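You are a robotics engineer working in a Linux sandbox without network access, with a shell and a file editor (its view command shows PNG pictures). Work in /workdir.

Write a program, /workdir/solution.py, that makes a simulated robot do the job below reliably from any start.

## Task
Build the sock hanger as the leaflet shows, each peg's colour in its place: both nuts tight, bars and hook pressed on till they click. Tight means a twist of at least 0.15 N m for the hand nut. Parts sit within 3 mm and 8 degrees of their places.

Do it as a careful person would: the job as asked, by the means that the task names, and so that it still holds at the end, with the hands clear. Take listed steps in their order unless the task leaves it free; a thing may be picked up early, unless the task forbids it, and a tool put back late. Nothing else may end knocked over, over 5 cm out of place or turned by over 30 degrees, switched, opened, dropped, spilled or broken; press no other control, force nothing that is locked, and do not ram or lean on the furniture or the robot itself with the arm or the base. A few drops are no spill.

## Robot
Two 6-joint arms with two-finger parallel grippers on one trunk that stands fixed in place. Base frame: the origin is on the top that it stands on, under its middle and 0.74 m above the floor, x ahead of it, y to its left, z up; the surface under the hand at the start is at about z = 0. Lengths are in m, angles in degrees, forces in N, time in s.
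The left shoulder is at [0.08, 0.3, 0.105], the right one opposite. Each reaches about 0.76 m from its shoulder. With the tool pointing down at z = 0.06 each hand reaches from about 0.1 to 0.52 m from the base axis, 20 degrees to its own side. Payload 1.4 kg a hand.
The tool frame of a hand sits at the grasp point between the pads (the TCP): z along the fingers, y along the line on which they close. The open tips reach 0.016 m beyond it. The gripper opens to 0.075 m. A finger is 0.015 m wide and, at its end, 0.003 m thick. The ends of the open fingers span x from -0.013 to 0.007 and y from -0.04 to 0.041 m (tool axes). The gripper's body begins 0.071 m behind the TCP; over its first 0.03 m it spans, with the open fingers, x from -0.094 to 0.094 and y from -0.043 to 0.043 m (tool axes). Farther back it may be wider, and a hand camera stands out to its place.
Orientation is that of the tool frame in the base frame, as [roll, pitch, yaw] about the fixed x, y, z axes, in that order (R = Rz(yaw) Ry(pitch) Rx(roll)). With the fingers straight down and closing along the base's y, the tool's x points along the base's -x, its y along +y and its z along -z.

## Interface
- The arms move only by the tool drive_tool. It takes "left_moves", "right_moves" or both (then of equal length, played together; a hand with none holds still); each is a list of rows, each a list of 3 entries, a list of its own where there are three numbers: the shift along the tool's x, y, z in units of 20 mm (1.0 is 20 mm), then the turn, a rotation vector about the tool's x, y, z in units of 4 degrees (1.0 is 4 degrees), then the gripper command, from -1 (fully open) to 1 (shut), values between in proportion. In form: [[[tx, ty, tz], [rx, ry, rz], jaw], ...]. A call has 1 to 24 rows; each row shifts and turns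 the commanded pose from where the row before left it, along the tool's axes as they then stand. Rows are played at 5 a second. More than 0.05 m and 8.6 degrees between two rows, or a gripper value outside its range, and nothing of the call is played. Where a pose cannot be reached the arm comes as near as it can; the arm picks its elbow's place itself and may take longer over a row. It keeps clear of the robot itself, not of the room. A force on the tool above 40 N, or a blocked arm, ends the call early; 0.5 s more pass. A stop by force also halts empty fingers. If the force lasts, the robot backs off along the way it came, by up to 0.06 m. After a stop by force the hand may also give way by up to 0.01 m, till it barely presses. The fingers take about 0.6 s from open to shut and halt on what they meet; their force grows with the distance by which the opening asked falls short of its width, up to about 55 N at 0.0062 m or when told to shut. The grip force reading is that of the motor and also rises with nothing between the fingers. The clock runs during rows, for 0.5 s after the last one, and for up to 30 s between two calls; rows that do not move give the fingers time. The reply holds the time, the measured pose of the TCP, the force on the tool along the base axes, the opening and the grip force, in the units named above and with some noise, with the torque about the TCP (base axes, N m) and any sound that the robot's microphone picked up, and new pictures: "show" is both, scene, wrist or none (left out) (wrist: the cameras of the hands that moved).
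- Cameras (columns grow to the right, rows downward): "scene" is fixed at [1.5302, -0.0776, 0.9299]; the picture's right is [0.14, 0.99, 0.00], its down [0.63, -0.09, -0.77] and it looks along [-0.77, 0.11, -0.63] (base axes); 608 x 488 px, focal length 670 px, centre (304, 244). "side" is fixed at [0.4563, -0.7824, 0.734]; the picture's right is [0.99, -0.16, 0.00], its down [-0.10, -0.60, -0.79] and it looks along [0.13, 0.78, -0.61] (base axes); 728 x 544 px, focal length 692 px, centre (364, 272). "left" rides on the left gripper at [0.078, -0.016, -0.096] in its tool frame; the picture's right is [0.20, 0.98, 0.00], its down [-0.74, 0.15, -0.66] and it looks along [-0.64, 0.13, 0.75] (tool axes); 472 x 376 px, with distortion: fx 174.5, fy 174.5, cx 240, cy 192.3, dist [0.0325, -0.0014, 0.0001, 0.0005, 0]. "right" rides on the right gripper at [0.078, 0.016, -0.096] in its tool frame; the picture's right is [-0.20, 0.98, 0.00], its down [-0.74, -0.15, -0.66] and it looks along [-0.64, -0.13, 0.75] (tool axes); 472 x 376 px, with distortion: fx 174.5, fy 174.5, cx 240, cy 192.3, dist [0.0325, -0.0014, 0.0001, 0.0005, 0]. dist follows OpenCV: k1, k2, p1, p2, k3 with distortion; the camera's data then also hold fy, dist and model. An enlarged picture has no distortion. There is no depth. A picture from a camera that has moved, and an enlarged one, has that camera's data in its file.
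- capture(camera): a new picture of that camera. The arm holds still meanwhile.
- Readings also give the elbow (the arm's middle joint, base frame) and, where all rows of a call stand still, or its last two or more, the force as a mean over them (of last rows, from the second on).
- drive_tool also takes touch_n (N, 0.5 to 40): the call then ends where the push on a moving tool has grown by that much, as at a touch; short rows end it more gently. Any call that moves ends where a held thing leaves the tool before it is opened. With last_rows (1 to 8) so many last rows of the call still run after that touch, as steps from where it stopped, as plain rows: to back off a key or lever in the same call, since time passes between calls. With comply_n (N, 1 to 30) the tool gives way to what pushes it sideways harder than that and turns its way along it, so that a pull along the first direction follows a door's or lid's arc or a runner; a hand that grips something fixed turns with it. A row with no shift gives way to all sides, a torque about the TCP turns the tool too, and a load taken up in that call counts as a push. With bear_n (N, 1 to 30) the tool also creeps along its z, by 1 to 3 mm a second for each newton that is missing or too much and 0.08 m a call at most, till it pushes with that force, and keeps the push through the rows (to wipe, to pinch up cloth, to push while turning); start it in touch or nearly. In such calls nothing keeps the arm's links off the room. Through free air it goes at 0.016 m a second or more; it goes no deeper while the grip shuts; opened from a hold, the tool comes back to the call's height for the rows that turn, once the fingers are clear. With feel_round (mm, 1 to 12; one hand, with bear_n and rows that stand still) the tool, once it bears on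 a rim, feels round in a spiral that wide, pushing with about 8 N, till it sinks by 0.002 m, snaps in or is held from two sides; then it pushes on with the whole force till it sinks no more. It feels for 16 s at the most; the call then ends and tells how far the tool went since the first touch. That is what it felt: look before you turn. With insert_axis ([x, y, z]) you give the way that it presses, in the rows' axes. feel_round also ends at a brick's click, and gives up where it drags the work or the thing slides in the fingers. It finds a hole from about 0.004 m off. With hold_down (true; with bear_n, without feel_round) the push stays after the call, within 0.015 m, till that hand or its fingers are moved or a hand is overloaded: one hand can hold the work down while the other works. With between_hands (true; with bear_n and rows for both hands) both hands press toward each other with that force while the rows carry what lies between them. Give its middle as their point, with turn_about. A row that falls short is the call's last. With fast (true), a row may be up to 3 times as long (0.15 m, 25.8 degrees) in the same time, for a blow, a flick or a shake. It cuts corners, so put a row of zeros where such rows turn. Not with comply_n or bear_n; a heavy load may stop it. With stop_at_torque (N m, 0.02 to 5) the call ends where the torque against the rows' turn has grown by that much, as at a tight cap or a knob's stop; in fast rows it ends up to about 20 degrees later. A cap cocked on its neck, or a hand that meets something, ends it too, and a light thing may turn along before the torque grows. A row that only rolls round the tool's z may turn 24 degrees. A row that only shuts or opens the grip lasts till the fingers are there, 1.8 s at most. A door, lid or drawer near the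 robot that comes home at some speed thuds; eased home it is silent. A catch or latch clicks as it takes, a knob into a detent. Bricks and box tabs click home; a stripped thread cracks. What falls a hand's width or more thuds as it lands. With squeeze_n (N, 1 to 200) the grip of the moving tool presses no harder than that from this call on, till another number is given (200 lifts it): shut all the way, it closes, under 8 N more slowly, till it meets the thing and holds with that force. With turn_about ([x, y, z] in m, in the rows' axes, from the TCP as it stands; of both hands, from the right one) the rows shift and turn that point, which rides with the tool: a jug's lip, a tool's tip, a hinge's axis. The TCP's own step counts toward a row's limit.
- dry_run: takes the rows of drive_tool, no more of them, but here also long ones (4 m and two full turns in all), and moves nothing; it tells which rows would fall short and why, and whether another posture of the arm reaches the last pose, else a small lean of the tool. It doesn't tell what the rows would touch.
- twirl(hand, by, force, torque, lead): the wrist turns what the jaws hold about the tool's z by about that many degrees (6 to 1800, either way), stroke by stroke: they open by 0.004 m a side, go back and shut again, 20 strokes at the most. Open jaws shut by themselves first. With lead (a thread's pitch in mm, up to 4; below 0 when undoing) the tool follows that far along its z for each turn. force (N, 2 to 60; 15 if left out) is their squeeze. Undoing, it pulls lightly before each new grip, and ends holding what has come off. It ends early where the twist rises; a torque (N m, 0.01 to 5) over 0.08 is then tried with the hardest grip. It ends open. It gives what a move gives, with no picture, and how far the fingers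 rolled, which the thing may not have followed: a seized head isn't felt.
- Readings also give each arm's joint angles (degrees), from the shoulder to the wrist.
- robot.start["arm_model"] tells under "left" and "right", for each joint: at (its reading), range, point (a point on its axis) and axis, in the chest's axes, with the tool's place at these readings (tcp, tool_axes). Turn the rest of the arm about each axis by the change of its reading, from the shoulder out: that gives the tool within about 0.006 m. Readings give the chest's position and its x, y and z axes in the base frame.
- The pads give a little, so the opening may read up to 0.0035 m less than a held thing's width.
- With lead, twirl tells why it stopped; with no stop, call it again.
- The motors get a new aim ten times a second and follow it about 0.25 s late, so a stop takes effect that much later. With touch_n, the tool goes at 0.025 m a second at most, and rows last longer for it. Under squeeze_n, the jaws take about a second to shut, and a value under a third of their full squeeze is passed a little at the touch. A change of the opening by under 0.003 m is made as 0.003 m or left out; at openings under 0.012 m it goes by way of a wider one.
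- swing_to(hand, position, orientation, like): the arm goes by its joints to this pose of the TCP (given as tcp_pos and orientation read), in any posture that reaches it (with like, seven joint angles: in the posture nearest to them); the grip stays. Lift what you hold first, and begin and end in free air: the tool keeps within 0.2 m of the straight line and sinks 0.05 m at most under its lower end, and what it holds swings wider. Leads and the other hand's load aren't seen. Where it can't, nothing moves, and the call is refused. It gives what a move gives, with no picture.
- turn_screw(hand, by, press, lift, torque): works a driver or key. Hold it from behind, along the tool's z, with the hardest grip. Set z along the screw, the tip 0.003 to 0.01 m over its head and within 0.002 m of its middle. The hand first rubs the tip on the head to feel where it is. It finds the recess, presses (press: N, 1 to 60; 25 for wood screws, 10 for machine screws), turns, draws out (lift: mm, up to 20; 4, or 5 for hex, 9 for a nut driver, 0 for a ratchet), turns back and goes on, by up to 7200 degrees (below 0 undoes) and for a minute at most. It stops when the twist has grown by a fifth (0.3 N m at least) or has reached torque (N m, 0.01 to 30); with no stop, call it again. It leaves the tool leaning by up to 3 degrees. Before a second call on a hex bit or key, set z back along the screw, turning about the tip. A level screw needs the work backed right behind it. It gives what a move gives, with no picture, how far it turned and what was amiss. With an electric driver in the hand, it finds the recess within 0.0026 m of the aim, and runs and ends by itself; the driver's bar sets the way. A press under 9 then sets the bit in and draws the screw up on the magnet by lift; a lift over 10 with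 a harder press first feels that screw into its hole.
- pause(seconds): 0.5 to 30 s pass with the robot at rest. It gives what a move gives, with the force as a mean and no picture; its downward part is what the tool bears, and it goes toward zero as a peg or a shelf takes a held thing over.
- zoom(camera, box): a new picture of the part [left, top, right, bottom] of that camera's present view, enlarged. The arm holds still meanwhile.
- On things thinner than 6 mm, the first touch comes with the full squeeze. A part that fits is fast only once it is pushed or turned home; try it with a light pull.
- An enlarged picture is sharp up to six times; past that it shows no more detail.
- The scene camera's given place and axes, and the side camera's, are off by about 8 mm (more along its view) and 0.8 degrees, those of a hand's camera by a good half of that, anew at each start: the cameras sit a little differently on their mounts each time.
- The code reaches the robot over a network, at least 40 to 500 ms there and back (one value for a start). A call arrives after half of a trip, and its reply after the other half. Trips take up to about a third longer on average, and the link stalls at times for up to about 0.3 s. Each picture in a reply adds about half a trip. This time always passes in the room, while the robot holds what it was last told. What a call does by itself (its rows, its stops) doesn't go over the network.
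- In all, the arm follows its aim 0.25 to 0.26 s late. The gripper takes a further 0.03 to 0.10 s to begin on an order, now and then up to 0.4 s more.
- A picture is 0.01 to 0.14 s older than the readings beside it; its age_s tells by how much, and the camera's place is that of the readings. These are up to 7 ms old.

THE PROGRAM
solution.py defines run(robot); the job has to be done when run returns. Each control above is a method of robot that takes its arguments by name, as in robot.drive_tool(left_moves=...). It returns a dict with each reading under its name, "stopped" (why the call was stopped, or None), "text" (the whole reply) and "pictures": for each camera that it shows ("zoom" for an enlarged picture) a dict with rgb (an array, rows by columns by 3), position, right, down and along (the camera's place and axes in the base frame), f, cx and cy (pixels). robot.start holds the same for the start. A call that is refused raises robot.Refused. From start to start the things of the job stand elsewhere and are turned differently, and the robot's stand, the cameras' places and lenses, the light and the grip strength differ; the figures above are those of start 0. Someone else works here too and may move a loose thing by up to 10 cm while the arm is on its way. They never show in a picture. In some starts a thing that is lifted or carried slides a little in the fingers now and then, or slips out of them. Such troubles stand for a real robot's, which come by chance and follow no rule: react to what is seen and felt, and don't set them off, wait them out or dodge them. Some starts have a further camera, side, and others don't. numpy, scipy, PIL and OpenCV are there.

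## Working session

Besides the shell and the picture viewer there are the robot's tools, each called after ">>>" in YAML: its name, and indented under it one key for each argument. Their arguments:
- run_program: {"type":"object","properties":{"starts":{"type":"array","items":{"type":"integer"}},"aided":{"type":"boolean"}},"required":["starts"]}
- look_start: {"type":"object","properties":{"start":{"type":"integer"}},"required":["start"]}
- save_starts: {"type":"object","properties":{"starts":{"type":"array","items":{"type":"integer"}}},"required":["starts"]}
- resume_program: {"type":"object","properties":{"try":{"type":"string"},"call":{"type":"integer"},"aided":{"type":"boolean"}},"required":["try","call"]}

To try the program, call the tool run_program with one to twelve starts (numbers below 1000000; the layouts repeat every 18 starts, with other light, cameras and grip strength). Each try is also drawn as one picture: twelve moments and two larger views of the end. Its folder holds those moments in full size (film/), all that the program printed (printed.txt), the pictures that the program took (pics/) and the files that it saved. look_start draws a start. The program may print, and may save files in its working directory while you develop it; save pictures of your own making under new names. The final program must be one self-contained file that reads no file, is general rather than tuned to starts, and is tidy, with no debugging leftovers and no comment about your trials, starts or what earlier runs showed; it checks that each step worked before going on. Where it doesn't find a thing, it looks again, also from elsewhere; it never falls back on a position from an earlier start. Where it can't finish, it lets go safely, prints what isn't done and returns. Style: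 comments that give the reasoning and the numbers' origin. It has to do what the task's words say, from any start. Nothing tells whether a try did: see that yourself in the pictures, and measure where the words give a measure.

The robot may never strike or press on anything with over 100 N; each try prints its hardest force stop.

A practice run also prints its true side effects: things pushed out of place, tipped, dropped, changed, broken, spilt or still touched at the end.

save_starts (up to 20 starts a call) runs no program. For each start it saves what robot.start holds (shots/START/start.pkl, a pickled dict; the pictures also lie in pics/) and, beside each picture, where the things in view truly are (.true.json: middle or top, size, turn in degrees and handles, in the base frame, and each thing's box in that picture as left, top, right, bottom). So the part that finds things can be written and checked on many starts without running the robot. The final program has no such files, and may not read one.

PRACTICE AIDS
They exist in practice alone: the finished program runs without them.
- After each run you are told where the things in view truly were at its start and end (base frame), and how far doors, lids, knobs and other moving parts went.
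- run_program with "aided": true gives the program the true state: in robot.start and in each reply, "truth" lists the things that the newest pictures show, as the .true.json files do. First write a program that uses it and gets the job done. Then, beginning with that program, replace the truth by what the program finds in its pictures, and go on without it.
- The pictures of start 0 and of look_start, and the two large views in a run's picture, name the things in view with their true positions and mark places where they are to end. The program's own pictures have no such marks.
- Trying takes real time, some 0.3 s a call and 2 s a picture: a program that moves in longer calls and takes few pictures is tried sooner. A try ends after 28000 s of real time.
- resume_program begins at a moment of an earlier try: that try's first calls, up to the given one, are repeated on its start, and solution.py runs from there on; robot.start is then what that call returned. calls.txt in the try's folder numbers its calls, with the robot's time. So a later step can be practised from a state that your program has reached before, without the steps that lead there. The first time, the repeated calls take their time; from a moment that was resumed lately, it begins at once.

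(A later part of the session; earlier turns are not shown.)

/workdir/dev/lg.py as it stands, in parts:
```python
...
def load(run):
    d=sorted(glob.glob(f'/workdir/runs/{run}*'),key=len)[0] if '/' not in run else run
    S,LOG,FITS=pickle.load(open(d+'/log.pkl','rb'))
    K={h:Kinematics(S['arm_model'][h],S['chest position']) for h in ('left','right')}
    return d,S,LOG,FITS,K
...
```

```bash
cd /workdir; cat dev/lg.py; cat dev/calls.py; python3 dev/calls.py 041_start5 148 160; grep -A14 "^\[148 " runs/041_start5/trace.txt | grep " fit " | cut -c1-200; python3 - <<'EOF'
import pickle
S,LOG,F=pickle.load(open('/workdir/runs/041_start5/log.pkl','rb'))
for e in LOG:
    if 149<=e[0]<=157 and e[1]!='zoom': print(e[0],e[1],e[3]['text'][:700].replace('\n',' | '),'\n')
EOF
```

```text
exec(open('/workdir/dev/sim.py').read())
def load(run):
    d=sorted(glob.glob(f'/workdir/runs/{run}*'),key=len)[0] if '/' not in run else run
    S,LOG,FITS=pickle.load(open(d+'/log.pkl','rb'))
    K={h:Kinematics(S['arm_model'][h],S['chest position']) for h in ('left','right')}
    return d,S,LOG,FITS,K
def rd(r,h): return pose(Rotation.from_euler('xyz',r[h+'_orientation'],degrees=True).as_matrix(),r[h+'_tcp_pos'])
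def picfiles(d,LOG):
    """call number -> zoom file"""
    fs=sorted(glob.glob(d+'/pics/*_zoom.png'),key=lambda f:int(os.path.basename(f).split('_')[0])); ns=[e[0] for e in LOG if e[1]=='zoom']
    return dict(zip(ns,fs[len(fs)-len(ns):]))
ALL=dict(SHAPES,trunk=TRUNK_SHAPE,foot=FOOT_SHAPE)
def fitscene(F):
    out=[];nf=nl=0
    for name,T,shown,free in F['bodies']:
        if name=='finger': sh=FINGER_SHAPES[(-1,1)[nf%2]]; nf+=1
        elif name=='link': sh=LINK_SHAPES[nl%3]; nl+=1
        elif name=='palm': sh=palm_shape(pose(pos=(.078,0,-.096)))
        else: sh=ALL[name]
        b=Frame(T,None,None,sh,name); b.shown=shown; out.append(b)
    return out
def fitviews(d,LOG,F):
    pf=picfiles(d,LOG); return [View(loadpic(pf[call]),Frame(E)) for call,pic,E in F['views'] if call in pf]
def showfit(d,LOG,F,scale=1,only=None):
    S=fitscene(F); return [overlay(v,[b for b in S if (b.shown if only is None else b.name in only)],S,scale,5) for v in fitviews(d,LOG,F)]
def moves(LOG,K,h,lo=0,hi=1e9):
    prev=None
    for n,name,kw,r,note in LOG:
        if name=='zoom' or h+'_tcp_pos' not in r: continue
        T=rd(r,h); q=K[h].joints(T)
        if lo<=n<=hi and (kw.get('hand')==h or h+'_moves' in kw):
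            s=f"{n} {name[:5]} q{q/DEG} kit{(inv(KIT)@T)[:3,3]*1e3}"
            if name=='swing_to':
                a=K[h].from_reading(kw['like']); s+=f" aim-prev{(a-prev)/DEG if prev is not None else ''} aim-q{(a-q)/DEG}"
            print(s,r[h+'_wrist_force'])
        prev=q
"""calls.py RUN lo hi : the moves of a logged run"""
import sys,pickle,glob,numpy as np
np.set_printoptions(precision=1,suppress=True,linewidth=200)
S,LOG,F=pickle.load(open(glob.glob(f'/workdir/runs/{sys.argv[1]}')[0]+'/log.pkl','rb'))
c,s=np.cos(-np.pi/4),np.sin(-np.pi/4); R=np.array([[c,-s,0],[s,c,0],[0,0,1]])
for n,name,kw,r,note in LOG:
    if int(sys.argv[2])<=n<=int(sys.argv[3]):
        if name=='zoom': print(n,'zoom',kw['camera']); continue
        h=kw.get('hand') or ('left' if 'left_moves' in kw else 'right')
        print(n,name[:5],h[0],len(kw.get(h+'_moves',[])),'t%.0f'%r['time'],(np.array(r[h+'_tcp_pos'])-(.5165,-.0075,0))@R*1e3,np.array(r[h+'_joint angles'])[[0,1,3,4,5,6]],'F',np.array(r[h+'_wrist_force'])@R,'w%.1f'%(r[h+'_grip_width']*1e3),(r['stopped'] or '')[:50],r.get('heard',''),[k+str(r[k])[:60] for k in r if 'reach' in k] or '')
148 zoom scene
149 drive r 13 t179 [349.2 -92.1  57. ] [ -7.7  54.5  55.   20.1  61.5 -20.4] F [-5.4 -3.2  0.7] w34.0   
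150 zoom right
151 drive r 4 t181 [357.6 -87.5  34. ] [ -8.   62.2  44.1  26.5  59.9 -22.9] F [-0.6 -0.9  0.5] w34.0   
152 pause r 0 t182 [357.7 -87.3  33.8] [ -8.   62.3  43.9  26.6  59.9 -22.9] F [-3.2 -2.9  0.3] w34.0   
153 zoom right
154 swing r 0 t183 [357.9 -90.4  27.8] [ -8.2  62.8  43.8  27.1  60.1 -22.5] F [2.9 2.8 1.3] w34.0   
155 drive r 1 t184 [357.1 -90.5  24.9] [ -8.2  63.3  43.1  27.8  60.1 -22.6] F [-4.  -2.1 -0.1] w0.0   
156 drive r 1 t185 [357.  -90.7  24.9] [ -8.2  63.2  43.3  27.7  60.1 -22.6] F [-1.6 -1.1  0.1] w34.0   
157 drive r 3 t186 [358.8 -93.6  50.2] [ -8.6  59.6  45.6  26.8  59.7 -23.1] F [ 7.2  5.5 -0.7] w34.0   
158 zoom scene
159 zoom side
160 zoom scene
[148 175s] fit 157 0.90/929 right:0.9,0.2 cam:0.2,0.0 bar:1.3,1.3(0.90/199) spine:0.4,0.2(0.92/342) cpu0.1
[150 179s] fit 158 0.75/185 right:1.4,0.3 bar:4.8,2.1(0.32/25) cpu0.0
[153 182s] fit 159 0.69/117 right:2.2,0.7 cpu0.0
[159 186s] fit 160 0.94/1900 tray:0.2,0.0(0.96/862) cpu0.3
[161 186s] fit 161 0.00/0 nut:0.0,0.0(0.00/0) cpu0.0
[161 186s] fit 162 0.00/0 nut:0.0,0.0(0.00/0) cpu0.0
[161 186s] fit 163 0.00/0 post:0.0,0.0(0.00/0) cpu0.0
[161 186s] fit 164 0.00/0 hook:0.0,0.0(0.00/0) cpu0.0
[162 186s] fit 165 0.97/347 cam:2.0,0.0 spine:0.1,0.0(1.00/21) cpu0.0
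[163 186s] fit 166 1.00/252 cam:0.6,0.0 spine:0.4,0.0(1.00/29) cpu0.1
[163 186s] fit 167 0.00/59 BAD[0.0, 0.0] bar:0.1,0.1(0.00/59) cpu0.0
149 drive_tool time: 179.4 | left_tcp_pos: [0.2993, 0.2744, 0.3856] | left_orientation: [-175.1, 58.5, -180.0] | left_wrist_force: [-0.4, 0.2, -1.1] | left_wrist_torque: [0.0, -0.06, -0.01] | left_grip_width: 0.0365 | left_grasp_force: 0.0 | left_joint angles: [5.3, -24.8, 0.0, 74.8, 71.4, 89.6, 2.8] | left_elbow: [-0.0302, 0.3079, 0.3452] | right_tcp_pos: [0.6983, -0.3196, 0.057] | right_orientation: [178.5, 56.0, -154.5] | right_wrist_force: [-6.1, 1.6, 0.7] | right_wrist_torque: [-0.02, 0.02, 0.02] | right_grip_width: 0.034 | right_grasp_force: 0.0 | right_joint angles: [-7.7, 54.5, 0.0, 55.0, 20.1, 61.5, -20.4] | right_elbow: [0.293, -0.331, 0.258] | right joints allow a turn about the tool's z of: [140.0, -100.0] | chest position: [0.0, 

151 drive_tool time: 181.0 | left_tcp_pos: [0.2993, 0.2744, 0.3856] | left_orientation: [-175.1, 58.5, -180.0] | left_wrist_force: [-0.2, -1.2, -1.3] | left_wrist_torque: [0.02, -0.03, 0.0] | left_grip_width: 0.0365 | left_grasp_force: 0.1 | left_joint angles: [5.3, -24.8, 0.0, 74.8, 71.4, 89.6, 2.8] | left_elbow: [-0.0302, 0.3079, 0.3452] | right_tcp_pos: [0.7075, -0.3222, 0.034] | right_orientation: [177.3, 54.0, -153.1] | right_wrist_force: [-1.1, -0.2, 0.5] | right_wrist_torque: [-0.02, 0.02, -0.04] | right_grip_width: 0.034 | right_grasp_force: 0.1 | right_joint angles: [-8.0, 62.2, 0.0, 44.1, 26.5, 59.9, -22.9] | right_elbow: [0.3109, -0.3351, 0.2279] | right joints allow a turn about the tool's z of: [140.0, -90.0] | chest position: [ 

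152 pause time: 182.4 | left_tcp_pos: [0.2993, 0.2744, 0.3856] | left_orientation: [-175.1, 58.5, -180.0] | left_wrist_force: [0.2, -0.2, -0.6] | left_mean force: [-0.11, -0.05, -0.72] | left_wrist_torque: [0.0, -0.04, 0.04] | left_grip_width: 0.0365 | left_grasp_force: 0.1 | left_joint angles: [5.3, -24.8, 0.0, 74.8, 71.4, 89.6, 2.8] | left_elbow: [-0.0302, 0.3079, 0.3452] | right_tcp_pos: [0.7077, -0.3222, 0.0338] | right_orientation: [177.2, 54.0, -153.1] | right_wrist_force: [-4.3, 0.2, 0.3] | right_mean force: [-3.38, 0.75, 0.29] | right_wrist_torque: [-0.04, -0.03, -0.04] | right_grip_width: 0.034 | right_grasp_force: 0.1 | right_joint angles: [-8.0, 62.3, 0.0, 43.9, 26.6, 59.9, -22.9] | right_elbow: [0.3109, -0.3351, 0.2279] | ches 

154 swing_to time: 183.3 | left_tcp_pos: [0.2993, 0.2744, 0.3856] | left_orientation: [-175.1, 58.5, -180.0] | left_wrist_force: [-0.3, 0.5, -1.1] | left_wrist_torque: [0.0, -0.03, -0.02] | left_grip_width: 0.0365 | left_grasp_force: 0.1 | left_joint angles: [5.3, -24.8, 0.0, 74.8, 71.4, 89.6, 2.8] | left_elbow: [-0.0302, 0.3079, 0.3452] | right_tcp_pos: [0.7056, -0.3245, 0.0278] | right_orientation: [176.1, 53.2, -154.6] | right_wrist_force: [4.0, -0.1, 1.3] | right_wrist_torque: [0.0, 0.05, -0.03] | right_grip_width: 0.034 | right_grasp_force: 0.2 | right_joint angles: [-8.2, 62.8, 0.0, 43.8, 27.1, 60.1, -22.5] | right_elbow: [0.312, -0.3359, 0.2261] | chest position: [0.0, 0.0, 0.105] | chest axes: [[1.0, 0.0, 0.0], [0.0, 1.0, 0.0], [0. 

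155 drive_tool time: 184.3 | left_tcp_pos: [0.2993, 0.2744, 0.3856] | left_orientation: [-175.1, 58.5, -180.0] | left_wrist_force: [0.1, -0.1, -0.6] | left_mean force: [-0.17, -0.15, -0.87] | left_wrist_torque: [-0.01, -0.05, -0.04] | left_grip_width: 0.0365 | left_grasp_force: 0.0 | left_joint angles: [5.3, -24.8, 0.0, 74.8, 71.4, 89.6, 2.8] | left_elbow: [-0.0302, 0.3079, 0.3452] | right_tcp_pos: [0.705, -0.324, 0.0249] | right_orientation: [175.6, 52.7, -155.0] | right_wrist_force: [-4.3, 1.3, -0.1] | right_mean force: [-4.8, 1.18, 0.29] | right_wrist_torque: [-0.01, -0.03, -0.02] | right_grip_width: 0.0 | right_grasp_force: 44.7 | right_joint angles: [-8.2, 63.3, 0.0, 43.1, 27.8, 60.1, -22.6] | right_elbow: [0.3129, -0.337, 0.224] | right  

156 drive_tool time: 185.3 | left_tcp_pos: [0.2993, 0.2744, 0.3856] | left_orientation: [-175.1, 58.5, -180.0] | left_wrist_force: [-0.2, 0.1, -0.9] | left_mean force: [-0.27, -0.06, -0.76] | left_wrist_torque: [0.0, -0.03, 0.03] | left_grip_width: 0.0365 | left_grasp_force: 0.0 | left_joint angles: [5.3, -24.8, 0.0, 74.8, 71.4, 89.6, 2.8] | left_elbow: [-0.0302, 0.3079, 0.3452] | right_tcp_pos: [0.7048, -0.3241, 0.0249] | right_orientation: [175.6, 52.7, -154.9] | right_wrist_force: [-1.9, 0.3, 0.1] | right_mean force: [-1.9, 0.41, 0.07] | right_wrist_torque: [0.02, -0.01, 0.01] | right_grip_width: 0.034 | right_grasp_force: 0.1 | right_joint angles: [-8.2, 63.2, 0.0, 43.3, 27.7, 60.1, -22.6] | right_elbow: [0.313, -0.3361, 0.2239] | right jo 

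157 drive_tool time: 186.5 | left_tcp_pos: [0.2993, 0.2744, 0.3856] | left_orientation: [-175.1, 58.5, -180.0] | left_wrist_force: [0.4, 0.1, -0.4] | left_wrist_torque: [0.02, -0.05, 0.01] | left_grip_width: 0.0365 | left_grasp_force: 0.1 | left_joint angles: [5.3, -24.8, 0.0, 74.8, 71.4, 89.6, 2.8] | left_elbow: [-0.0302, 0.3079, 0.3452] | right_tcp_pos: [0.704, -0.3274, 0.0502] | right_orientation: [178.1, 54.6, -152.7] | right_wrist_force: [9.0, -1.2, -0.7] | right_wrist_torque: [-0.02, -0.06, -0.04] | right_grip_width: 0.034 | right_grasp_force: 0.1 | right_joint angles: [-8.6, 59.6, 0.0, 45.6, 26.8, 59.7, -23.1] | right_elbow: [0.3051, -0.337, 0.2391] | right joints allow a turn about the tool's z of: [140.0, -90.0] | chest position: [0 
```

```bash
cd /workdir; ls; wc -l src/*.py
```

```text
dev
pics
runs
shots
solution.py
src
start0
view
   102 src/10_math.py
   137 src/20_shape.py
   316 src/30_vision.py
    96 src/40_kinematics.py
   132 src/50_things.py
   317 src/60_arm.py
   209 src/70_cell.py
   444 src/75_finding.py
   596 src/80_handling.py
   244 src/85_job.py
  2593 total
```

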